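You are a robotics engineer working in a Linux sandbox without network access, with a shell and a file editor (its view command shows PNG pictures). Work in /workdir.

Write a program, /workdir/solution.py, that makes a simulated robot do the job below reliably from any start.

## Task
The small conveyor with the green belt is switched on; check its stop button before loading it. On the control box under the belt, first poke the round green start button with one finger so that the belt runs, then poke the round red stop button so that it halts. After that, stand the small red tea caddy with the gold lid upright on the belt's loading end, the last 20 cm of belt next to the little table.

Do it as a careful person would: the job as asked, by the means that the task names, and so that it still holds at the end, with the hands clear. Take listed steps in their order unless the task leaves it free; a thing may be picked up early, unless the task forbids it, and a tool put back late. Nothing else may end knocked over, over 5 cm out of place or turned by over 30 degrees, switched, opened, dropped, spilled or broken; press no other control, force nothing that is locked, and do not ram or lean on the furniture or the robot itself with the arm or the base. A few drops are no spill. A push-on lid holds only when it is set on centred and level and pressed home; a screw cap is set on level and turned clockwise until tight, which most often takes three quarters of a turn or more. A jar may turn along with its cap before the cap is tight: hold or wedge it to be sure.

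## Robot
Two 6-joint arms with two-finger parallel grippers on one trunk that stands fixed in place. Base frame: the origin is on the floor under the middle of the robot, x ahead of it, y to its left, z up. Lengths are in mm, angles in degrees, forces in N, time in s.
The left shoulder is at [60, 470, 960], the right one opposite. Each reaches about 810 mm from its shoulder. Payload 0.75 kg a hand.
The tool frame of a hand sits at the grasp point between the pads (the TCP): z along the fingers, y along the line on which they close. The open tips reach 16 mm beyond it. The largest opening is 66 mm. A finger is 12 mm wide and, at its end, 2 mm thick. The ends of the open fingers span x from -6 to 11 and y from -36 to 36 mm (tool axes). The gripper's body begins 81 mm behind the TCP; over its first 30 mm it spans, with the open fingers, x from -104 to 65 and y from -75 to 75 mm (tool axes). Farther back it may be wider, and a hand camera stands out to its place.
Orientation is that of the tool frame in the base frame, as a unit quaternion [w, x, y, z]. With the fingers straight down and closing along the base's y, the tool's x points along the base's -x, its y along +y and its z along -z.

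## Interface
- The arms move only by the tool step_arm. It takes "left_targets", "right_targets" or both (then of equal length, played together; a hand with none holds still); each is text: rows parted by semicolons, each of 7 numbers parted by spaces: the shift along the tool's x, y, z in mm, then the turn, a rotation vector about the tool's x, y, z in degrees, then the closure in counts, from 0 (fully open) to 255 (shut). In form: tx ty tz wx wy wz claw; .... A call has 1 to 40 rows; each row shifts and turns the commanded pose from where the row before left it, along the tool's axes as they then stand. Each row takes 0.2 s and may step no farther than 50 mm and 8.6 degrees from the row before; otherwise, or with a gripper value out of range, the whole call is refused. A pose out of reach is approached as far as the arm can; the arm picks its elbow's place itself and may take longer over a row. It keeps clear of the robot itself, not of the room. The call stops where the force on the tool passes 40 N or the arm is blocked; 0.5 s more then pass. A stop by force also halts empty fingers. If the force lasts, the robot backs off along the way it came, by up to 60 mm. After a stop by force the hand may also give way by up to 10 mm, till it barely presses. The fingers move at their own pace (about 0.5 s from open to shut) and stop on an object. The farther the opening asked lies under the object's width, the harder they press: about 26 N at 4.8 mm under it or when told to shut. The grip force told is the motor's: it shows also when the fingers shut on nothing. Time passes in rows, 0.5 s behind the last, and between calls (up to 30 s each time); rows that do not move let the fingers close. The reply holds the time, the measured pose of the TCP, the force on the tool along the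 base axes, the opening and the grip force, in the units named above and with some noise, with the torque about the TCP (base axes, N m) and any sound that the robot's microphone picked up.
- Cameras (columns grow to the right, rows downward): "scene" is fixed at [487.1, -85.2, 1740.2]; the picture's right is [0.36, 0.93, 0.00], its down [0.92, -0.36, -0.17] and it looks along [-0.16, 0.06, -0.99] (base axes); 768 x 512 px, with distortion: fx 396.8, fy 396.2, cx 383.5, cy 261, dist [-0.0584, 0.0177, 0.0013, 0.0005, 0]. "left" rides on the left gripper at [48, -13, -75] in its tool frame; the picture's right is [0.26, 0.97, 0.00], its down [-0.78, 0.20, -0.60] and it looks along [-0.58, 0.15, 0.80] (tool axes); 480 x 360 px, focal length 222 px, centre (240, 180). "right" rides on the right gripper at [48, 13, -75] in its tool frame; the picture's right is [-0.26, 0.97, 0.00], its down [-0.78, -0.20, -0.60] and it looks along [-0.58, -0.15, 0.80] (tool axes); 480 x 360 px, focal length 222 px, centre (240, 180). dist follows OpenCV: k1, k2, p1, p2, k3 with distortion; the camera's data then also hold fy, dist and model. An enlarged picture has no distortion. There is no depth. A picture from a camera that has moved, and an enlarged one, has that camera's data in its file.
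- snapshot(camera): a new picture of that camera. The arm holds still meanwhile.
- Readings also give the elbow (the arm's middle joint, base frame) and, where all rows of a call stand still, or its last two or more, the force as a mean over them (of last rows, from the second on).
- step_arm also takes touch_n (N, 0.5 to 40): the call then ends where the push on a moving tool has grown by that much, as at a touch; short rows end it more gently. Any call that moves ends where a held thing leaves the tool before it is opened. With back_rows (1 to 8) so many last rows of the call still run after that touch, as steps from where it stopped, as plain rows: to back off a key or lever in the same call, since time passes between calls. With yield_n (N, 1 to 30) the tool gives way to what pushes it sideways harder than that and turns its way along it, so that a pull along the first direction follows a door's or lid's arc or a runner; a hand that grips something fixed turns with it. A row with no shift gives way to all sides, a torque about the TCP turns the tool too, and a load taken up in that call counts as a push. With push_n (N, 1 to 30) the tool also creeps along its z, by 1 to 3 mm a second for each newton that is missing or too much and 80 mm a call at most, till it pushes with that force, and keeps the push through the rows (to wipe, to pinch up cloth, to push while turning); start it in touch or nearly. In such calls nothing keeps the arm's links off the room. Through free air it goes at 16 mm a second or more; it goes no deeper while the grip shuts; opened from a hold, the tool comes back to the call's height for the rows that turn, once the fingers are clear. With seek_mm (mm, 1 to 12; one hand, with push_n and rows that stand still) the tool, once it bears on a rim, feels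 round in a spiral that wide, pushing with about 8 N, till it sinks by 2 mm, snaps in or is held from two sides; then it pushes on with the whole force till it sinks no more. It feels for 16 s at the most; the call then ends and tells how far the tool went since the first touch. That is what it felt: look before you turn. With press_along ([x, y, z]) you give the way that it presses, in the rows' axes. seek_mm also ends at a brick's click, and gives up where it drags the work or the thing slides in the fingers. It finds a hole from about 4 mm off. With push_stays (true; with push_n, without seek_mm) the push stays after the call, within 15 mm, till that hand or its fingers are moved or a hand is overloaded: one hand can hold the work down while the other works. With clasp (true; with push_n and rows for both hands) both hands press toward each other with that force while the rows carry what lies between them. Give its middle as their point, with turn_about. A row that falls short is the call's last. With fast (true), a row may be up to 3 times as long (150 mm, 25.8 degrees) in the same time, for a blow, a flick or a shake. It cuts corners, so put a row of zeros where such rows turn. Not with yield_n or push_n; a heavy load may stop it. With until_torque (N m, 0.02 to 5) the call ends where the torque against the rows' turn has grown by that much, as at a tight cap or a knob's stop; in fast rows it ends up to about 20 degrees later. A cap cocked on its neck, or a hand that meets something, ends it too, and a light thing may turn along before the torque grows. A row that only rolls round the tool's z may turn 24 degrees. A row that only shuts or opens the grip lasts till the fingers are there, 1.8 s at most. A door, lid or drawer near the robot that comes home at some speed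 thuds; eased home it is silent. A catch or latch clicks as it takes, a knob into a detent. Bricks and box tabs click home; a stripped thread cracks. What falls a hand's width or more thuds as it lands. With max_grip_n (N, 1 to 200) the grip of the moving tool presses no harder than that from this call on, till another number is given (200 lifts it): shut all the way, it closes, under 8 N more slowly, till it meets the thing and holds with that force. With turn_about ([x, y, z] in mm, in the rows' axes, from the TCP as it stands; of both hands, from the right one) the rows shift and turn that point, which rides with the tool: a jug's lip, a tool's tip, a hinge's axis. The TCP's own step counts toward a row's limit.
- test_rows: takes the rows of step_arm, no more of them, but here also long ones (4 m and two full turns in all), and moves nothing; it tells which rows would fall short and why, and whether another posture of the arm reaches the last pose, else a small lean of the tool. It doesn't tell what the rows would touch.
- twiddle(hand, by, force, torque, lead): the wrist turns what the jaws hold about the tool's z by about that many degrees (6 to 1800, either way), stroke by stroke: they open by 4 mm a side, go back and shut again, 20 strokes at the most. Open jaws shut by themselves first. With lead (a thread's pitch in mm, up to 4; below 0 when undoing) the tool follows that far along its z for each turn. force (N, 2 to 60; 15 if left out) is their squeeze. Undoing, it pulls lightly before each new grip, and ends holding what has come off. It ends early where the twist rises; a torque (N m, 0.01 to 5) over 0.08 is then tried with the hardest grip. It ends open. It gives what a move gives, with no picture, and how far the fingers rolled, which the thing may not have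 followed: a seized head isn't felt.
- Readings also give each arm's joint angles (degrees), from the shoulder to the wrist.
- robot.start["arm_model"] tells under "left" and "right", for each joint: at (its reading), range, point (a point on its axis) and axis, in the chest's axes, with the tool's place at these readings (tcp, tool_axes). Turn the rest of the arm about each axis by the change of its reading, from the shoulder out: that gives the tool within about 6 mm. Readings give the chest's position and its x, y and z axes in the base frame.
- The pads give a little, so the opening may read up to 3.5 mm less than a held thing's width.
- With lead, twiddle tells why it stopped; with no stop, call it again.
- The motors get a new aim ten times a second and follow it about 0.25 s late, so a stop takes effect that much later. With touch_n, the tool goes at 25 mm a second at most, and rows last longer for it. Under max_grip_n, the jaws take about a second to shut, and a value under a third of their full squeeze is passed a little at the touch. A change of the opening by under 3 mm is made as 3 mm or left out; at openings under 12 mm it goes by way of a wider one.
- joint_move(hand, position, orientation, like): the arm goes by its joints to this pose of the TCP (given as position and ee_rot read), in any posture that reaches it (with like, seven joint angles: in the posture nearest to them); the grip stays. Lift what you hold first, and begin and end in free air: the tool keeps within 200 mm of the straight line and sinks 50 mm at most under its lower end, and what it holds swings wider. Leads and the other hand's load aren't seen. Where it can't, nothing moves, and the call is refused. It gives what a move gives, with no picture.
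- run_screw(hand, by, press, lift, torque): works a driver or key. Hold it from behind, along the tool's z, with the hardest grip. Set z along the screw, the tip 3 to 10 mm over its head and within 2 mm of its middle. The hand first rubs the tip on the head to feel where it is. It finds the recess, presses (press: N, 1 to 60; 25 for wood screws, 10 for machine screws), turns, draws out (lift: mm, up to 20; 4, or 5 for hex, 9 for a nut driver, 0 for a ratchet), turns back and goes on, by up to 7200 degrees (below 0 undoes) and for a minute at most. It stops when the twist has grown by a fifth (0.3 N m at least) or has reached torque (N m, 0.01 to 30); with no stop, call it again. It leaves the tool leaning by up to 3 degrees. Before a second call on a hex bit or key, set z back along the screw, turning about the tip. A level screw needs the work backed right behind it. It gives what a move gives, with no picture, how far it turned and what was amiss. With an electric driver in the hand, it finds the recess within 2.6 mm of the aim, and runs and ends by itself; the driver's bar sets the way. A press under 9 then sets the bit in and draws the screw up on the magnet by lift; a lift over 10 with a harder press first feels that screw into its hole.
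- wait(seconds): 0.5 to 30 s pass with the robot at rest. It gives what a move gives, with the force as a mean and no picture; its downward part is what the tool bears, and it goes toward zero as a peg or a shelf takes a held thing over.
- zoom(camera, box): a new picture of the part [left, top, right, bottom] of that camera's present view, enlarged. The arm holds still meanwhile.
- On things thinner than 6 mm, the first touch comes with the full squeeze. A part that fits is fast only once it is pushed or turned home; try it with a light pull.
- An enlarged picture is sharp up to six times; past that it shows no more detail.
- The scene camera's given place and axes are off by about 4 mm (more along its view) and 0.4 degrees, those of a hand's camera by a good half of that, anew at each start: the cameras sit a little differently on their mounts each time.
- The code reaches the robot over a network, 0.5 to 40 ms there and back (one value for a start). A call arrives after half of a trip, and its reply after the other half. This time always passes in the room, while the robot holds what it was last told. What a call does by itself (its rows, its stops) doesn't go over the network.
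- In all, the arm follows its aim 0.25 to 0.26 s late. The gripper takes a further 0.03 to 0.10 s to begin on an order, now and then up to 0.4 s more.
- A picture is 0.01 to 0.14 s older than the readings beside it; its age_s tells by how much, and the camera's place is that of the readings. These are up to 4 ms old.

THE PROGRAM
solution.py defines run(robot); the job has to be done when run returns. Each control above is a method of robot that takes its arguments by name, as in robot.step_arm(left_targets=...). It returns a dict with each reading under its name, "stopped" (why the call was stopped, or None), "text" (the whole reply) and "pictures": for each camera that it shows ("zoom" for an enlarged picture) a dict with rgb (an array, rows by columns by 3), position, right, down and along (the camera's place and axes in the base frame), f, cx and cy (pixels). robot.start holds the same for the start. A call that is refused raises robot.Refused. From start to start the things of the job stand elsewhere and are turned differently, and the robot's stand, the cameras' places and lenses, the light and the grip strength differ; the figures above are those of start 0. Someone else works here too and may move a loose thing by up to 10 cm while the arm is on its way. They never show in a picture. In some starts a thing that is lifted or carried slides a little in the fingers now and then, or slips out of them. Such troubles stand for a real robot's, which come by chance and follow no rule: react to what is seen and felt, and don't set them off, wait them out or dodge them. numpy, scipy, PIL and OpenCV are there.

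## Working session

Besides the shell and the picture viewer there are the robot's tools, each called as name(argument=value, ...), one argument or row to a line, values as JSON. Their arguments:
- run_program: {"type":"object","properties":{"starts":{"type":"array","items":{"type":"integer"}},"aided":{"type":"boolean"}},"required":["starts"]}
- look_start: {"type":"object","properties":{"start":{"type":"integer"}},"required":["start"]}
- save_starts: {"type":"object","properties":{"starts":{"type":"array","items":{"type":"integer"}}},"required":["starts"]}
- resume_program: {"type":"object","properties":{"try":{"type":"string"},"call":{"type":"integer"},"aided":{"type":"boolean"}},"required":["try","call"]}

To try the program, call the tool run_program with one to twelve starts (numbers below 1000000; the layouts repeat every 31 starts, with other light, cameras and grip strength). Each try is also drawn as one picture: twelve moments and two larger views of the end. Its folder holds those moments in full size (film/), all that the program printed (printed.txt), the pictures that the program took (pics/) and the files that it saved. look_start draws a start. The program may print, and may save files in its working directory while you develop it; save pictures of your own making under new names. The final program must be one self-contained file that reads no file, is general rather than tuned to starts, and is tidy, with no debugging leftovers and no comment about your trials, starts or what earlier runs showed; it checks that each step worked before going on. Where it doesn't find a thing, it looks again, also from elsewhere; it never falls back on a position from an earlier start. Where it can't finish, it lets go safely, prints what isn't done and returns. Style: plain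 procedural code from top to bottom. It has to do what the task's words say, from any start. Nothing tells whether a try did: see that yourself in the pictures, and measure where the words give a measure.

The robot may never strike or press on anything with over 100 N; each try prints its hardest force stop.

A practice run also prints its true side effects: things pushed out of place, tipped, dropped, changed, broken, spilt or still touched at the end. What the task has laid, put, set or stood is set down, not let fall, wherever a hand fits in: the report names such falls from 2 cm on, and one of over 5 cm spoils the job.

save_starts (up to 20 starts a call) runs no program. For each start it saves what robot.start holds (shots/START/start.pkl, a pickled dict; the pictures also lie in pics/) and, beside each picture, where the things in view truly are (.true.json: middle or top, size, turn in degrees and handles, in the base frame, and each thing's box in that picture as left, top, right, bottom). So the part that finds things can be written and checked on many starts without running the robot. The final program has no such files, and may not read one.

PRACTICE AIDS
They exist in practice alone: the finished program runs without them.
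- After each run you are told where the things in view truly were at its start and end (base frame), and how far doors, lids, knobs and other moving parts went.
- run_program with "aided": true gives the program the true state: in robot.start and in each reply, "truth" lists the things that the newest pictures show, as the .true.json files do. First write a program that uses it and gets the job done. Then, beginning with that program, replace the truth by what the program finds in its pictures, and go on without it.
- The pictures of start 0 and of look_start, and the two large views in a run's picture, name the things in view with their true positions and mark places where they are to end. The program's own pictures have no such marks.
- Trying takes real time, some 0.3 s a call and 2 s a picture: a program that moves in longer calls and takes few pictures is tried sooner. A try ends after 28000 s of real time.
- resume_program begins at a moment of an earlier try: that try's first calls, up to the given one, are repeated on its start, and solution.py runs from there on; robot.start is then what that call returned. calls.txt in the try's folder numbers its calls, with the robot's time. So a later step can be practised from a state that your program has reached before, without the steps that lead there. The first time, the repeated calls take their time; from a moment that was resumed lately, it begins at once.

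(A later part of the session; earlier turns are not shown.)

```bash
cd /workdir && wc -l dev/src.py && cat dev/src.py | sed -n 1,420p
```

```text
830 dev/src.py
"""Check a conveyor's start and stop buttons, then stand the red tea caddy on its loading end.

The fixed camera gives the lie of the belt, the table and the caddies. The arms' readings are
too coarse to poke or grasp by, so each hand closes in by what its own camera sees.
Lengths are in mm, angles in degrees, forces in N.
"""
import cv2
import numpy as np
from scipy.optimize import least_squares
from scipy.spatial.transform import Rotation
np.set_printoptions(precision=1, suppress=True, linewidth=200)  #D

# The robot.
UP = np.array([0.0, 0.0, 1.0])
SHOULDER = {"left": np.array([60.0, 470.0, 960.0]), "right": np.array([60.0, -470.0, 960.0])}
PARK = {"left": np.array([290.0, 520.0, 1030.0]), "right": np.array([290.0, -500.0, 1030.0])}
EASY_REACH, FULL_REACH = 538.0, 585.0         # shoulder to wrist; a straighter elbow reads large forces
HAND_LENGTH = 200.0                           # wrist to TCP
FINGERTIP = np.array([-6.0, -34.0, 16.0])     # leading corner of the finger that pokes (tool axes)
HAND_OUTLINE = np.array([[0, y * side, z] for side in (-1, 1) for y, z in
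                         ((36, 16), (46, 0), (56, -18), (67, -36), (75, -81))]
                        + [[65, y, -81] for y in (-25, 0, 25)], float)
OPEN, SHUT = 0, 255

# The things' sizes.
BENCH_HEIGHT = 800.0                          # for rough places only; eye and touch find the rest
CADDY_RADIUS, CADDY_HEIGHT = 24.0, 36.0
LID_HEIGHT, LID_OVERHANG = 10.0, 0.7
GRIP_DEPTH = 10.0                             # the TCP goes this far under the top of the lid
BUTTON_RADIUS = {"green": 11.4, "red": 12.1}
BUTTON_HEIGHT = 7.0
LOADING_LENGTH = 200.0

# The plan view that is made of the fixed camera's picture: rows run along x, columns along y.
MAP_ORIGIN = np.array([150.0, -800.0])
MAP_SHAPE = (420, 800)
CELL = 2.0


# ---------------------------------------------------------------- geometry

def unit(vector):
    return vector / np.linalg.norm(vector)


def heading(vector):
    return np.degrees(np.arctan2(vector[1], vector[0]))


def attitude(yaw, pitch):
    """Tool axes for fingers that point along yaw, pitch below level, and close level."""
    return Rotation.from_euler("ZY", [yaw, 90 + pitch], degrees=True).as_matrix()


def turned(degrees):
    return Rotation.from_euler("z", degrees, degrees=True).as_matrix()


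def levelling(axis):
    """The smallest rotation that stands this axis upright."""
    return Rotation.align_vectors([UP], [axis])[0].as_matrix()


def project(picture, points):
    """The pixels at which these points show."""
    offset = np.asarray(points, float) - picture["position"]
    depth = np.maximum(offset @ picture["along"], 1.0)
    x, y = offset @ picture["right"] / depth, offset @ picture["down"] / depth
    if "dist" in picture:
        k1, k2, p1, p2, k3 = picture["dist"]
        r2 = x * x + y * y
        gain = 1 + k1 * r2 + k2 * r2 ** 2 + k3 * r2 ** 3
        x, y = (x * gain + 2 * p1 * x * y + p2 * (r2 + 2 * x * x),
                y * gain + 2 * p2 * x * y + p1 * (r2 + 2 * y * y))
    return np.stack([picture["cx"] + picture["f"] * x,
                     picture["cy"] + picture.get("fy", picture["f"]) * y], -1)


def rays(picture, pixels):
    """The unit directions in which a hand camera sees these pixels."""
    x, y = (pixels[:, :1] - picture["cx"]) / picture["f"], (pixels[:, 1:] - picture["cy"]) / picture["f"]
    directions = picture["along"] + x * picture["right"] + y * picture["down"]
    return directions / np.linalg.norm(directions, axis=1, keepdims=True)


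def circle(count):
    angles = np.linspace(0, 2 * np.pi, count, endpoint=False)
    return np.stack([np.cos(angles), np.sin(angles)], -1)


def rims(top, axis, radius, height, taper=0.0):
    """Points on both rims of a cylinder whose foot is narrower by the taper."""
    first = unit(np.cross(axis, np.eye(3)[np.argmin(np.abs(axis))]))
    rim = circle(72) @ np.array([first, np.cross(axis, first)])
    return top + np.vstack([radius * rim, (radius - taper) * rim - height * axis])


# ---------------------------------------------------------------- pictures

def balanced(rgb, sample=None):
    """The picture, lightly smoothed, with the pale parts of the sample (or its own) made grey."""
    image, sample = (cv2.GaussianBlur(source, (0, 0), 0.7).astype(np.float32) + 4
                     for source in (rgb, rgb if sample is None else sample))
    lowest = sample.min(-1)
    pale = sample[(lowest >= np.percentile(lowest, 94)) & (sample.max(-1) < 257)]
    if len(pale) < 200:
        return image
    white = np.median(pale, axis=0)
    return image * np.clip(white.mean() / white, 0.8, 1.25).astype(np.float32)


def colour_masks(image):
    r, g, b = np.moveaxis(image, -1, 0)
    return {"red": (r > 1.9 * g) & (r > 1.7 * b) & (r > 45),
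            "green": (g > 1.4 * r) & (g > 1.1 * b) & (g > 28),
            "blue": (b > 1.5 * r) & (b > 1.2 * g),
            "gold": (g > np.minimum(1.55 * b, b + 65)) & (r > 0.92 * g) & (r < 1.5 * g) & (g > 60),
            "dark": (image.max(-1) < 0.35 * np.percentile(g, 90)) & (image.max(-1) < 1.45 * image.min(-1))}


def morph(mask, operation, radius):
    disc = cv2.getStructuringElement(cv2.MORPH_ELLIPSE, (2 * int(radius) + 1,) * 2)
    return cv2.morphologyEx(mask.astype(np.uint8), operation, disc) > 0


def outlines(mask, least_area):
    """The outlines of a mask's blobs, the largest first."""
    contours, _ = cv2.findContours(mask.astype(np.uint8), cv2.RETR_EXTERNAL, cv2.CHAIN_APPROX_NONE)
    contours = sorted((c for c in contours if cv2.contourArea(c) >= least_area), key=cv2.contourArea)
    return [c[:, 0].astype(np.float32) for c in reversed(contours)]


def hull_mask(shape, pixels):
    corners = cv2.convexHull(np.clip(np.round(pixels), -5000, 5000).astype(np.int32))
    return cv2.fillConvexPoly(np.zeros(shape, np.uint8), corners, 1) > 0


def cylinder_mask(picture, top, axis, radius, height):
    return hull_mask(picture["rgb"].shape[:2], project(picture, rims(top, axis, radius, height)))


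def solidity(outline):
    return cv2.contourArea(outline) / max(cv2.contourArea(cv2.convexHull(outline)), 1)


def hidden_parts(masks):
    """Where an outline may be cut off by a finger or by the picture's edge."""
    hidden = morph(morph(masks["dark"], cv2.MORPH_OPEN, 2), cv2.MORPH_DILATE, 4)
    hidden[:2] = hidden[-2:] = hidden[:, :2] = hidden[:, -2:] = True
    return hidden


def fit_cylinder(picture, outline, hidden, radius, height, axis, taper=0.0):
    """Place a cylinder of known size so that its silhouette matches the outline.

    Gives the middle of its top, its axis and the misfit; None if too little of it shows.
    """
    directions = circle(32).T
    extent = outline @ directions
    farthest = outline[extent.argmax(0)].astype(int)
    free = ~hidden[farthest[:, 1], farthest[:, 0]]
    if free.sum() < 14:
        return None
    sight = rays(picture, outline)
    middle = unit(sight.mean(0))
    distance = np.hypot(radius, height / 3) / np.arccos((sight @ middle).min())

    def misfit(guess):
        model = project(picture, rims(guess[:3], unit(axis + guess[3:]), radius, height, taper)) @ directions
        gaps = (model.max(0) - extent.max(0) - 0.5)[free] * distance / picture["f"]
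        return np.concatenate([gaps, 2 * guess[3:]])

    guess = np.concatenate([picture["position"] + distance * middle + axis * height / 2, np.zeros(3)])
    fit = least_squares(misfit, guess, loss="soft_l1", f_scale=0.4, x_scale=[1, 1, 1, 0.02, 0.02, 0.02],
                        max_nfev=40)
    return fit.x[:3], unit(axis + fit.x[3:]), np.abs(fit.fun[:-3]).mean()


def buttons_in(picture, facing):
    """The round red and green things in a hand camera's picture, placed as if they were buttons."""
    masks = colour_masks(balanced(picture["rgb"]))
    hidden = hidden_parts(masks)
    found = {"green": [], "red": []}
    for colour in found:
        for outline in outlines(masks[colour], 90)[:12]:
            if solidity(outline) < 0.9:
                continue
            fit = fit_cylinder(picture, outline, hidden, BUTTON_RADIUS[colour], BUTTON_HEIGHT, facing)
            if fit and fit[2] < 0.55 and fit[1] @ facing > 0.9:
                found[colour].append(fit[0])
    return found


def lamp_in(picture, buttons, facing):
    """Whether the RUN lamp beside the buttons is lit; None if it doesn't show."""
    image = balanced(picture["rgb"])
    r, g, b = np.moveaxis(image, -1, 0)
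    middle = (buttons["green"] + buttons["red"]) / 2
    glowing = picture["rgb"][..., 1] > 235
    unlit = (g > 1.3 * r) & (g > 1.2 * b)
    for lit, mask in ((True, glowing), (False, unlit)):
        for outline in outlines(mask, 30):
            sight = rays(picture, outline)
            points = picture["position"] + sight * ((middle - picture["position"]) @ facing / (sight @ facing))[:, None]
            centre = points.mean(0)
            radii = np.linalg.norm(points - centre, axis=1)
            if not (3.5 < radii.mean() < 10.5 and radii.std() < 0.25 * radii.mean() and solidity(outline) > 0.85
                    and 60 < np.linalg.norm(centre - middle) < 180 and abs(centre[2] - middle[2]) < 50):
                continue
            spot = hull_mask(g.shape, outline)
            halo = morph(spot, cv2.MORPH_DILATE, 3) & ~spot
            if not lit or np.mean(g[halo]) > 1.08 * np.mean(r[halo] + b[halo]) / 2:
                return lit
    return None


def caddies_in(picture):
    """The red caddies with a gold lid in a hand camera's picture: the lid's middle and the axis of each.

    The lid gives a first place, which the whole silhouette, taken at half its contrast, then betters.
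    """
    image = balanced(picture["rgb"])
    masks = colour_masks(image)
    hidden = hidden_parts(masks)
    warmth = image[..., 0] - image[..., 2]
    warm = warmth > np.maximum(cv2.dilate(warmth, cv2.getStructuringElement(cv2.MORPH_ELLIPSE, (7, 7))) / 2, 22)
    found = []
    for blob in outlines(morph(masks["gold"], cv2.MORPH_OPEN, 2), 250)[:6]:
        filled = cv2.fillPoly(np.zeros(warm.shape, np.uint8), [blob.astype(np.int32)], 1)
        lids = outlines(morph(filled, cv2.MORPH_OPEN, 0.15 * np.sqrt(filled.sum())), 200)
        lid = lids and fit_cylinder(picture, lids[0], hidden, CADDY_RADIUS, LID_HEIGHT, UP)
        if not lid or lid[2] > 0.8:
            continue
        top, axis, _ = lid
        wall = cylinder_mask(picture, top - 14 * axis, axis, CADDY_RADIUS, CADDY_HEIGHT - 14)
        wall &= ~hull_mask(warm.shape, lids[0]) & ~masks["dark"]
        red = (masks["red"] & wall).sum()
        if red < max(0.12 * wall.sum(), 15) or red < 2 * (masks["blue"] & wall).sum():
            continue
        core = cylinder_mask(picture, top - 3 * axis, axis, CADDY_RADIUS - 4, CADDY_HEIGHT - 8)
        room = cylinder_mask(picture, top + 4 * axis, axis, CADDY_RADIUS + 5, CADDY_HEIGHT + 8)
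        body = outlines(morph(core | (warm & room), cv2.MORPH_OPEN, 2), 1)[0]
        whole = fit_cylinder(picture, body, hidden | ~morph(room, cv2.MORPH_ERODE, 2),
                             CADDY_RADIUS, CADDY_HEIGHT, axis, LID_OVERHANG)
        if VERBOSE: print("      lid", lid[0], lid[1] * 100, round(lid[2], 2), "red", round(red / wall.sum(), 2), "whole", whole and str(whole[0]) + str(whole[1] * 100) + str(round(whole[2], 2)))  #D
        found.append(whole[:2] if whole and whole[2] < 0.35 else (top, axis))
    return found


# ---------------------------------------------------------------- the view from above

def map_points(height):
    rows, columns = np.indices(MAP_SHAPE)
    return np.stack([MAP_ORIGIN[0] + CELL * rows, MAP_ORIGIN[1] + CELL * columns, np.full(MAP_SHAPE, height)], -1)


def map_values(grid, points):
    cells = np.clip(np.round((points[..., :2] - MAP_ORIGIN) / CELL).astype(int), 0, np.array(MAP_SHAPE) - 1)
    return grid[cells[..., 0], cells[..., 1]]


def from_map(pixel, height):
    return np.array([*(MAP_ORIGIN + CELL * np.array(pixel[::-1])), height])


def plan_view(picture, image, height):
    """The picture laid out on a level plane; black where the camera doesn't see."""
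    pixels = project(picture, map_points(height)).astype(np.float32)
    return cv2.remap(image, pixels[..., 0], pixels[..., 1], cv2.INTER_LINEAR)


def distance_to(mask):
    return CELL * cv2.distanceTransform((~mask).astype(np.uint8), cv2.DIST_L2, 5)


def find_belt(plan):
    """The belt's loading end, which is the one with a pale table top beyond it, and that top's colour."""
    blobs = outlines(morph(colour_masks(plan)["green"], cv2.MORPH_OPEN, 8), 40000 / CELL ** 2)
    if not blobs:
        return None
    corners = np.array([from_map(c, BENCH_HEIGHT) for c in cv2.boxPoints(cv2.minAreaRect(blobs[0]))])
    short, long = sorted((corners[1] - corners[0], corners[2] - corners[1]), key=np.linalg.norm)
    middle = corners.mean(0)
    across = unit(short) * np.sign(short @ middle)
    offsets = np.mgrid[90:220:5, -150:100:5].reshape(2, -1).T
    ends = []
    for way in (-1, 1):
        end, along = middle - way * long / 2, way * unit(long)
        patch = map_values(plan, end + offsets @ np.array([-along, across]))
        patch = patch[(patch.max(-1) < 1.15 * patch.min(-1)) & (patch.min(-1) > 90)]
        ends.append((len(patch), end, along, patch))
    count, end, along, patch = max(ends, key=lambda entry: entry[0])
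    if count < 80:
        return None
    return {"end": end, "along": along, "across": across, "width": np.linalg.norm(short),
            "table_colour": np.median(patch, axis=0)}


def find_table(plan, colour):
    """Masks of the table's top and of the things that stand on it."""
    ratio = np.log(np.maximum(cv2.blur(plan, (3, 3)), 1) / colour)
    bare = (np.ptp(ratio, axis=-1) < 0.085) & (ratio[..., 1] > -0.45)
    bare = morph(morph(bare, cv2.MORPH_OPEN, 2), cv2.MORPH_CLOSE, 7)
    blobs = outlines(morph(bare, cv2.MORPH_OPEN, 12), 15000 / CELL ** 2)
    near = [blob for blob in blobs if from_map(blob.min(0), 0)[0] < FULL_REACH]
    if not near:
        return None, None
    table = hull_mask(MAP_SHAPE, near[0])
    coloured = plan.max(-1) > 1.5 * plan.min(-1)
    things = morph(coloured | (table & ~bare & plan.any(-1)), cv2.MORPH_OPEN, 2)
    return table, things & morph(table, cv2.MORPH_DILATE, 2) | morph(things, cv2.MORPH_OPEN, 8) & beyond(table)


def beyond(table):
    """The strip behind the table's bare part, where things hide its top."""
    return np.maximum.accumulate(table, axis=0) & ~table


def find_lids(picture, image):
    """The middles of the round gold lids at a caddy's height."""
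    height = BENCH_HEIGHT + CADDY_HEIGHT
    gold = colour_masks(plan_view(picture, image, height))["gold"]
    lids = []
    for outline in outlines(morph(gold, cv2.MORPH_OPEN, 5), 1200 / CELL ** 2):
        centre, radius = cv2.minEnclosingCircle(outline)
        if abs(radius * CELL - CADDY_RADIUS) < 6 and cv2.contourArea(outline) > 0.7 * np.pi * radius ** 2:
            lids.append(from_map(centre, height))
    return lids


def redness(robot, picture, lid):
    """How much more red than blue shows round a lid in an enlarged picture, in mm2."""
    rows, columns = picture["rgb"].shape[:2]
    corner = np.clip(project(picture, lid) - (63, 42), 0, (columns - 126, rows - 84)).astype(int)
    box = [int(value) for value in (*corner, *(corner + (126, 84)))]
    zoom = robot.zoom(camera="scene", box=box)["pictures"]["zoom"]
    r, g, b = np.moveaxis(balanced(zoom["rgb"], picture["rgb"]), -1, 0)
    caddy = cylinder_mask(zoom, lid, UP, CADDY_RADIUS + 3, CADDY_HEIGHT)
    excess = np.sum(caddy & (r > 1.5 * g) & (r > 1.5 * b)) - np.sum(caddy & (b > 1.25 * r))
    return excess * (np.linalg.norm(lid - zoom["position"]) / zoom["f"]) ** 2


def read_scene(picture):
    image = balanced(picture["rgb"])
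    plan = plan_view(picture, image, BENCH_HEIGHT)
    belt = find_belt(plan)
    table, things = find_table(plan, belt["table_colour"]) if belt else (None, None)
    if table is None:
        return None
    return {"picture": picture, "belt": belt, "table": table, "things": things, "lids": find_lids(picture, image)}


def survey(rig):
    """Take both hands out of the way and look at the scene from above; None if it can't be made out."""
    for shift in (0, 90, -90):
        for hand in PARK:
            park(rig, hand, shift)
        scene = read_scene(look(rig, "scene"))
        if scene:
            return scene
    return None


# ---------------------------------------------------------------- motion

def look(rig, camera):
    return rig["robot"].snapshot(camera=camera)["pictures"][camera]


def position_of(rig, hand):
    return np.array(rig["now"][hand + "_position"], float)


def axes_of(rig, hand):
    w, x, y, z = rig["now"][hand + "_ee_rot"]
    return Rotation.from_quat([x, y, z, w]).as_matrix()


def force_on(rig, hand):
    return np.array(rig["now"].get(hand + "_mean force", rig["now"][hand + "_wrist_force"]), float)


def step(rig, hand, shift, axes=None, pace=40, pause=0, curved=False):
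    """One move by this shift (base axes) and to these tool axes. False if it was stopped.

    The way is straight, or else curves along with the turn. The pace is in mm a row.
    """
    start = rig["axes"][hand]
    turn = Rotation.from_matrix(start.T @ (start if axes is None else axes)).as_rotvec()
    count = int(min(max(np.linalg.norm(shift) / pace, np.degrees(np.linalg.norm(turn)) / 7) + 1, 40 - pause))
    frames = [start @ Rotation.from_rotvec(turn * i / count).as_matrix() for i in range(count)]
    shifts = [np.linalg.solve(sum(frames), shift) if curved else frame.T @ shift / count for frame in frames]
    rows = [(*part, *np.degrees(turn) / count) for part in shifts] + [np.zeros(6)] * pause
    text = "; ".join(" ".join(f"{value:.3f}" for value in row) + f" {rig['claw'][hand]}" for row in rows)
    rig["now"] = rig["robot"].step_arm(**{hand + "_targets": text})
    rig["axes"][hand] = start @ Rotation.from_rotvec(turn).as_matrix()
    if Rotation.from_matrix(rig["axes"][hand].T @ axes_of(rig, hand)).magnitude() > np.radians(6):
        rig["axes"][hand] = axes_of(rig, hand)
    trace(rig, hand, shift)  #D
    return not rig["now"]["stopped"]


def move(rig, hand, goal, axes=None, within=10, pace=40):
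    """Go to a place, making up for the soft joints' lag till the hand is that close. False if stopped."""
    for _ in range(5):
        if not step(rig, hand, goal - position_of(rig, hand), axes, pace):
            return False
        if np.linalg.norm(goal - position_of(rig, hand)) < within:
            break
    return True


def rise(rig, hand, height):
    """Go straight up to this height."""
    for _ in range(5):
        short = height - position_of(rig, hand)[2]
        if short < 4:
            break
        step(rig, hand, short * UP, pace=max(12, min(short / 3, 40)))
```

```bash
cd /workdir && sed -n 420,830p dev/src.py
```

```text
def swing(rig, hand, goal, axes, wrist_bend):
    """Go to a pose in free air by the joints, to have the wrist bent down (+) or up (-) there."""
    x, y, z, w = (float(value) for value in Rotation.from_matrix(axes).as_quat())
    base = heading(goal - SHOULDER[hand]) * (1 if hand == "right" else -1)
    try:
        rig["now"] = rig["robot"].joint_move(hand=hand, position=[float(value) for value in goal],
                                             orientation=[w, x, y, z],
                                             like=[float(base), 0, 0, 120, 0, wrist_bend, 0])
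    except rig["robot"].Refused as error:
        if VERBOSE: print("REFUSED", error)  #D
        return False
    rig["axes"][hand] = axes_of(rig, hand) if rig["now"]["stopped"] else axes
    trace(rig, hand, np.zeros(3))  #D
    return not rig["now"]["stopped"]


def set_claw(rig, hand, closure):
    rig["claw"][hand] = closure
    step(rig, hand, np.zeros(3), pause=2)


def park(rig, hand, shift=0):
    """Rise, then go to rest in front of the shoulder, fingers down."""
    goal, axes = PARK[hand] + [0, shift, 0], attitude(0, 85)
    here = position_of(rig, hand)
    if np.linalg.norm(goal - here) < 30:
        return
    rise(rig, hand, goal[2] - 100)
    joints = rig["now"][hand + "_joint angles"]
    twisted = joints[5] < 15 or abs(joints[4]) > 60
    if not (twisted and swing(rig, hand, goal, axes, 80)):
        move(rig, hand, goal, axes, within=25)


# ---------------------------------------------------------------- the buttons

def sight_panel(rig, belt):
    """The pair of buttons as the right hand's camera sees it, and the RUN lamp's state; or None."""
    picture = look(rig, "right")
    facing = -belt["across"]
    found = buttons_in(picture, facing)
    pairs = [{"green": green, "red": red} for green in found["green"] for red in found["red"]
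             if 30 < np.linalg.norm(green - red) < 75 and abs(green[2] - red[2]) < 15
             and abs((green - red) @ facing) < 30 and (red - belt["end"]) @ facing > belt["width"] / 2
             and red[2] < belt["end"][2]]
    if VERBOSE: print("   panel", found, [lamp_in(picture, p, facing) for p in pairs])  #D
    if not pairs:
        return None
    return {"buttons": pairs[0], "lit": lamp_in(picture, pairs[0], facing)}


def tip_to(rig, belt, button, back, aside, above, within):
    """Bring the poking fingertip to a place in front of a button."""
    axes = attitude(heading(belt["across"]) + 30, 45)
    tip = button - back * belt["across"] + aside * belt["along"] + above * UP
    return move(rig, "right", tip - axes_of(rig, "right") @ FINGERTIP, axes, within)


def find_panel(rig, belt):
    """Lower the right hand beside the conveyor and look along its side for the buttons."""
    yaw = heading(belt["across"])
    side = belt["end"] - (belt["width"] / 2 + 185) * belt["across"]
    for index, distance in enumerate((220, 290, 160, 360)):
        place = side + distance * belt["along"]
        if index == 0 and not swing(rig, "right", place + 60 * (belt["across"] + belt["along"]) + 125 * UP,
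                                    attitude(yaw + 35, 25), -40):
            return None
        for drop in (0, 30):
            if not move(rig, "right", place - drop * UP, attitude(yaw + 30, 45)):
                return None
            panel = sight_panel(rig, belt)
            if panel:
                return panel
    return None


def check_panel(rig, belt, buttons):
    """Stand back from the buttons to see them and the lamp, from more than one place if need be."""
    panel = None
    for back, aside, above in ((55, 30, 65), (60, 50, 80), (45, 25, 50)):
        tip_to(rig, belt, buttons["red"], back, aside, above, 8)
        panel = sight_panel(rig, belt) or panel
        if panel and panel["lit"] is not None:
            break
    return panel


def poke(rig, belt, colour, button, force):
    """Push a button in with one fingertip and draw back. True if it clicked."""
    for back, aside, above in ((42, 22, 32), (24, 19, 14)):
        if not tip_to(rig, belt, button, back, aside, above, 3):
            return False
        seen = [place for place in buttons_in(look(rig, "right"), -belt["across"])[colour]
                if np.linalg.norm(place - button) < 30]
        if VERBOSE: print("   button", colour, seen)  #D
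        if not seen:
            return False
        button = seen[0]
    if not tip_to(rig, belt, button, 16, 0, 0, 2):
        return False

    push = belt["across"]
    clicked, free = False, None
    for _ in range(28):
        offset = button - position_of(rig, "right") - axes_of(rig, "right") @ FINGERTIP
        gap = offset @ push
        drift = np.clip(offset - gap * push, -2, 2) if gap > 4 else 0
        going = step(rig, "right", (2 if clicked else 3) * push + drift, pause=2)
        resisting = -force_on(rig, "right") @ push
        if free is None or gap > 7:
            free = resisting
        if VERBOSE: print("   gap", round(gap, 1), "off", offset - gap * push, "push", round(resisting - free, 1))  #D
        if clicked or not going or gap < -16 or resisting - free > force:
            break
        clicked = "click" in rig["now"]["text"]
    if VERBOSE: look(rig, "right")  #D
    step(rig, "right", -45 * push)
    return clicked


def test_buttons(rig, belt):
    """Start the belt and stop it again. Gives what went wrong, or None."""
    panel = find_panel(rig, belt)
    if not panel:
        return "the start and stop buttons were not found"
    panel = check_panel(rig, belt, panel["buttons"]) or panel
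    for colour, running in (("green", True), ("red", False)):
        for force in (18, 24, 28, 28):
            clicked = poke(rig, belt, colour, panel["buttons"][colour], force)
            panel = check_panel(rig, belt, panel["buttons"]) or {"buttons": panel["buttons"], "lit": None}
            if panel["lit"] == running or (panel["lit"] is None and clicked):
                break
        else:
            return "the belt did not start" if running else "the belt did not stop"
    return None


def leave_panel(rig, belt):
    """Lift the right hand out of the gap in front of the conveyor."""
    here = position_of(rig, "right")
    move(rig, "right", here + 50 * belt["along"] + (belt["end"][2] + 130 - here[2]) * UP + 40 * belt["across"],
         attitude(heading(belt["across"]) + 35, 25), within=25)


# ---------------------------------------------------------------- the caddy

def wrist_distance(hand, top, axes):
    return np.linalg.norm(top - GRIP_DEPTH * UP - HAND_LENGTH * axes[:, 2] - SHOULDER[hand])


def reach_of(hand, place):
    return np.linalg.norm((place - SHOULDER[hand])[..., :2], axis=-1)


def hand_clearance(room, top, axes):
    """How far the low parts of the open hand keep from other things as it comes down on a caddy."""
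    parts = np.vstack([top - GRIP_DEPTH * UP + (HAND_OUTLINE - [0, 0, back]) @ axes.T for back in (0, 20, 40)])
    return map_values(room, parts[parts[:, 2] < top[2] + 28]).min()


def plan_grasp(hand, top, goal, room):
    """Tool axes in which this hand can both take the caddy and set it down at the goal; or None.

    The pitch is the same at both ends, which keeps the caddy upright. Steep, straight ahead and
    with a bent elbow is preferred, unless something stands where the fingers would go.
    """
    options = []
    for pitch in range(76, 39, -2):
        for swivel in range(-45, 46, 5) if pitch > 56 else range(-10, 11, 5):
            ends = [attitude(heading(place - SHOULDER[hand]) + swivel, pitch) for place in (top, goal)]
            stretch = max(wrist_distance(hand, place, axes) for place, axes in zip((top, goal), ends))
            if stretch < FULL_REACH:
                clearance = min(hand_clearance(room, place, axes) for place, axes in zip((top, goal), ends))
                score = min(clearance, 22) + 0.3 * pitch - 0.1 * abs(swivel) - 0.4 * max(stretch - EASY_REACH, 0)
                options.append((score, ends))
    return max(options, key=lambda option: option[0])[1] if options else None


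def belt_spot(belt, top):
    """Where the lid is to be on the loading end: clear of the roller, and about as far out as the pick."""
    spots = np.array([belt["end"] + 0.6 * LOADING_LENGTH * belt["along"] + offset * belt["across"]
                      for offset in range(-40, 11, 10)]) + CADDY_HEIGHT * UP
    return spots[np.argmin(np.abs(reach_of("right", spots) - reach_of("right", top)))]


def relay_spot(table, room):
    """The free place on the table that is nearest to the right arm, as the place of the lid; or None."""
    free = (distance_to(~table) > CADDY_RADIUS + 20) & (room > CADDY_RADIUS + 35)
    spots = map_points(BENCH_HEIGHT + CADDY_HEIGHT)[free]
    return spots[np.argmin(reach_of("right", spots))] if len(spots) else None


def plan_transfer(scene, top):
    """The next move of the caddy: onto the belt if the right hand can get it, else to that hand's side."""
    camera = scene["picture"]["position"]
    image = camera + (top - camera) * (camera[2] - BENCH_HEIGHT) / (camera[2] - top[2])
    own = [np.linalg.norm(map_points(place[2]) - place, axis=-1) < CADDY_RADIUS + 14 for place in (top, image)]
    room = distance_to(scene["things"] & ~own[0] & ~own[1])
    relay = relay_spot(scene["table"], room)
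    if relay is None or reach_of("right", top) < max(reach_of("right", relay) + 25, EASY_REACH + 150):
        hand, goal, lift = "right", belt_spot(scene["belt"], top), 40
    else:
        hand, goal, lift = "left", relay, 25
    ends = plan_grasp(hand, top, goal, room)
    if not ends:
        return None
    clearances = map_values(room, np.linspace(top, goal, 40))
    if clearances.min() < min(clearances[0] - 4, CADDY_RADIUS + 35):
        lift = CADDY_HEIGHT + 16
    return {"hand": hand, "axes": ends[0], "shift": goal - top, "lift": lift,
            "swivel": heading(ends[1][:, 2]) - heading(ends[0][:, 2])}


def on_loading_end(belt, top):
    offset = top - belt["end"]
    return (0.4 * LOADING_LENGTH < offset @ belt["along"] < LOADING_LENGTH - CADDY_RADIUS - 6
            and abs(offset @ belt["across"]) < belt["width"] / 2 - CADDY_RADIUS - 15)


def sight_caddy(rig, hand, expected):
    """The red caddy nearest to where it is expected, in this hand's camera: its lid and axis; or None.

    The axis tells how the hand leans from its readings, and the lid's place is corrected for that.
    """
    here = position_of(rig, hand)
    found = [(here + levelling(axis) @ (top - here), axis) for top, axis in caddies_in(look(rig, hand))]
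    found = [(top, axis) for top, axis in found if axis[2] > 0.96 and abs(top[2] - expected[2]) < 60]
    return min(found, key=lambda caddy: np.linalg.norm(caddy[0] - expected)) if found else None


def hover(rig, hand, top, axes, distance=130):
    """Hold the open hand at a distance from a place, pointing at it; gives the red caddy if it shows."""
    for back, aside in ((distance, 0), (distance + 20, 35)):
        goal = top - GRIP_DEPTH * UP - back * axes[:, 2] + aside * axes[:, 1]
        if position_of(rig, hand)[2] > goal[2] + 50:
            step(rig, hand, goal + 40 * UP - position_of(rig, hand), axes)
        move(rig, hand, goal, axes, within=12)
        caddy = sight_caddy(rig, hand, top)
        if caddy:
            return caddy
    return None


def times_doubted(doubts, top):
    return sum(np.linalg.norm(top - place) < 8 for place in doubts)


def locate_caddy(rig, scene, doubts):
    """The middle of the red caddy's lid: from above, or else with the hands' cameras. None if not found.

    From straight above all caddies look alike, so a lid counts less where a hand has looked in vain.
    """
    scores = [min(redness(rig["robot"], scene["picture"], lid), 40) - 25 * times_doubted(doubts, lid)
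              - np.linalg.norm(lid - scene["belt"]["end"]) / 100 for lid in scene["lids"]]
    if VERBOSE: print("lids", scene["lids"], np.array(scores))  #D
    if scores and max(scores) > -40:
        return scene["lids"][int(np.argmax(scores))]
    middle = map_points(BENCH_HEIGHT + CADDY_HEIGHT)[scene["table"]].mean(0)
    places = [("left", middle + offset * scene["belt"]["along"]) for offset in (180, 0, -150)]
    for hand, place in places + [("right", belt_spot(scene["belt"], middle))]:
        caddy = hover(rig, hand, place, attitude(heading(place - SHOULDER[hand]), 64), 200)
        park(rig, hand)
        if caddy:
            return np.array([*caddy[0][:2], middle[2]])
    return None


def close_in(rig, hand, caddy, axes):
    """Bring the open fingers round the caddy, looking again on the way. False if it has got away.

    All steps go the same way, so that the joints' play is taken up early and stays so.
    """
    top, axis = caddy
    for back in (104, 82, 62, 44, 28, 14, 0):
        if back > 70:
            trimmed = axes @ (levelling(axis) @ axes_of(rig, hand)).T @ rig["axes"][hand]
        for _ in range(4 if back else 2):
            offset = GRIP_DEPTH * UP + back * axes[:, 2]
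            step(rig, hand, top - offset - position_of(rig, hand), trimmed, pace=12)
            seen = sight_caddy(rig, hand, top) if back > 40 else (top, axis)
            if not seen or np.linalg.norm(seen[0] - top) > 22:
                return False
            top, axis = seen
            miss = np.linalg.norm((top - offset - position_of(rig, hand)) @ axes * [1, 2, 1])
            if VERBOSE: print("   stage", back, "top", top, "miss", (top - offset - position_of(rig, hand)) @ axes, "axis", axis * 100)  #D
            if miss < 6 + 0.12 * back:
                break
        if miss > 13 + 0.2 * back:
            return False
    return True


def holding(rig, hand, least=20):
    return least < rig["now"][hand + "_grip_width"] < 2 * CADDY_RADIUS + 7


def carry(rig, hand, goal, axes):
    """Take the held caddy to a place, on an arc round the shoulder. False if it is lost or held up."""
    for _ in range(5):
        if not holding(rig, hand):
            return False
        if np.linalg.norm((goal - position_of(rig, hand))[:2]) < 9:
            return True
        step(rig, hand, goal - position_of(rig, hand), axes, pace=32, curved=True)
    return holding(rig, hand) and np.linalg.norm((goal - position_of(rig, hand))[:2]) < 20


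def set_down(rig, hand, level):
    """Lower the caddy till a surface bears it, which is expected with the TCP at this level."""
    start = position_of(rig, hand)[2]
    free, pressed = np.inf, 0
    for _ in range(45):
        before = position_of(rig, hand)[2]
        if not holding(rig, hand) or before < level - 28:
            break
        size = 8 if before > level + 22 else 3
        step(rig, hand, -size * UP, pause=2)
        height, bearing = position_of(rig, hand)[2], force_on(rig, hand)[2]
        if VERBOSE: print("   over", round(height - level, 1), "bearing", bearing, "free", free)  #D
        if before - height > 0.7 * size and height < start - 8:
            free, pressed = bearing, 0
        else:
            pressed += size - (before - height)
        if bearing > min(free + 6, 24) and height < level + 30:
            step(rig, hand, min(pressed, 12) * UP)
            return True
    return False


def transfer(rig, plan):
    """Grip the caddy that is between the fingers and stand it where planned, or else back where it was."""
    hand = plan["hand"]
    set_claw(rig, hand, SHUT)
    origin, axes = position_of(rig, hand), rig["axes"][hand]
    if holding(rig, hand, 2 * CADDY_RADIUS - 7):
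        for shift, swivel in ((plan["shift"], plan["swivel"]), (np.zeros(3), 0)):
            rise(rig, hand, origin[2] + plan["lift"])
            if VERBOSE: held(rig, hand)  #D
            arrived = carry(rig, hand, origin + shift + plan["lift"] * UP, turned(swivel) @ axes)
            if (arrived and set_down(rig, hand, origin[2])) or not holding(rig, hand):
                break
    set_claw(rig, hand, OPEN)


def load_caddy(rig):
    """Stand the red caddy on the loading end. Gives what went wrong, or None."""
    doubts = []
    for rounds_left in range(10, -1, -1):
        scene = survey(rig)
        if not scene:
            return "the belt and the table can't be made out"
        top = locate_caddy(rig, scene, doubts)
        if top is None:
            return "the red caddy was not found standing on the table or the belt"
        if VERBOSE: print("caddy at", top, "from end", round((top - scene["belt"]["end"]) @ scene["belt"]["along"]), round((top - scene["belt"]["end"]) @ scene["belt"]["across"]))  #D
        if on_loading_end(scene["belt"], top):
            return None
        plan = rounds_left and plan_transfer(scene, top)
        if not plan:
            break
        if VERBOSE: print("plan", plan["hand"], top, "to", top + plan["shift"], "lift", plan["lift"], "swivel", round(heading(plan["axes"][:, 2]) - heading(top - SHOULDER[plan["hand"]])), "pitch", round(np.degrees(np.arcsin(-plan["axes"][2, 2]))), "wrist", round(wrist_distance(plan["hand"], top, plan["axes"])))  #D
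        caddy = hover(rig, plan["hand"], top, plan["axes"])
        if VERBOSE: print("HOVER off", caddy and caddy[0] - top)  #D
        if not caddy or np.linalg.norm((caddy[0] - top)[:2]) > (45 if times_doubted(doubts, top) else 30):
            doubts.append(top)
        elif close_in(rig, plan["hand"], caddy, plan["axes"]):
            if VERBOSE: print("GRASP", plan["hand"], "tcp-scene", position_of(rig, plan["hand"]) - top + GRIP_DEPTH * UP)  #D
            transfer(rig, plan)
    return "the caddy could not be stood on the loading end"


def run(robot):
    rig = {"robot": robot, "now": robot.start, "claw": {"left": OPEN, "right": OPEN}}
    rig["axes"] = {hand: axes_of(rig, hand) for hand in SHOULDER}
    scene = survey(rig)
    if not scene:
        print("Not done: the belt was not found, so the buttons are not checked and the caddy is not loaded.")
        return
    trouble = test_buttons(rig, scene["belt"])
    leave_panel(rig, scene["belt"])
    if trouble:
        park(rig, "right")
        print(f"Not done: {trouble}, so the caddy is not loaded.")
        return
    trouble = load_caddy(rig)
    if trouble:
        print(f"Not done: the buttons are checked, but {trouble}.")
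    else:
        print("Done: the belt ran and stopped, and the red caddy stands on its loading end.")
VERBOSE = True  #D
def trace(rig, hand, shift):  #D
    r = rig["now"]  #D
    extra = [l for l in r["text"].split("\n") if not l.startswith(("left_", "right_", "chest", "time", "right joints", "left joints"))]  #D
    tr = [str(t["centre"]) + str(t["tilt"]) for t in r.get("truth", []) if t["name"] == "small tea caddy"][:1] + [t["now"] for t in r.get("truth", []) if "button" in t["name"] and t["now"] > 0.05]  #D
    print(f"t={r['time']} {hand[0]} d={shift} p={position_of(rig, hand)} F={force_on(rig, hand)} w={r[hand + '_grip_width']} q={np.array(r[hand + '_joint angles']).round().astype(int)}", r["stopped"] or "", extra or "", tr or "")  #D
import builtins  #D
def print(*a):  #D
    with open("log.txt", "a") as f: builtins.print(*a, file=f)  #D
    if str(a[0]).startswith(("Done", "Not done")): builtins.print(*a)  #D
def held(rig, hand):  #D
    p = look(rig, hand); tcp = position_of(rig, hand); R = axes_of(rig, hand)  #D
    im = balanced(p["rgb"]); hidden = hidden_parts(colour_masks(im)); w = im[..., 0] - im[..., 2]  #D
    warm = w > np.maximum(cv2.dilate(w, cv2.getStructuringElement(2, (7, 7))) / 2, 22)  #D
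    top = tcp + 10 * UP  #D
    room = cylinder_mask(p, top + 5 * UP, UP, 30, 48); core = cylinder_mask(p, top - 5 * UP, UP, 17, 26)  #D
    f = fit_cylinder(p, outlines(morph(core | (warm & room), cv2.MORPH_OPEN, 2), 1)[0], hidden | ~morph(room, cv2.MORPH_ERODE, 2), 24, 36, UP, 0.7)  #D
    if not f: return print("HELD ?")  #D
    v = levelling(f[1]) @ (f[0] - tcp); h = unit(R[:, 2] * [1, 1, 0])  #D
    print("HELD", hand, "fwd %.1f side %.1f up %.1f misfit %.2f w %.1f" % (v @ h, v @ np.cross(UP, h), v[2], f[2], rig["now"][hand + "_grip_width"]))  #D
```

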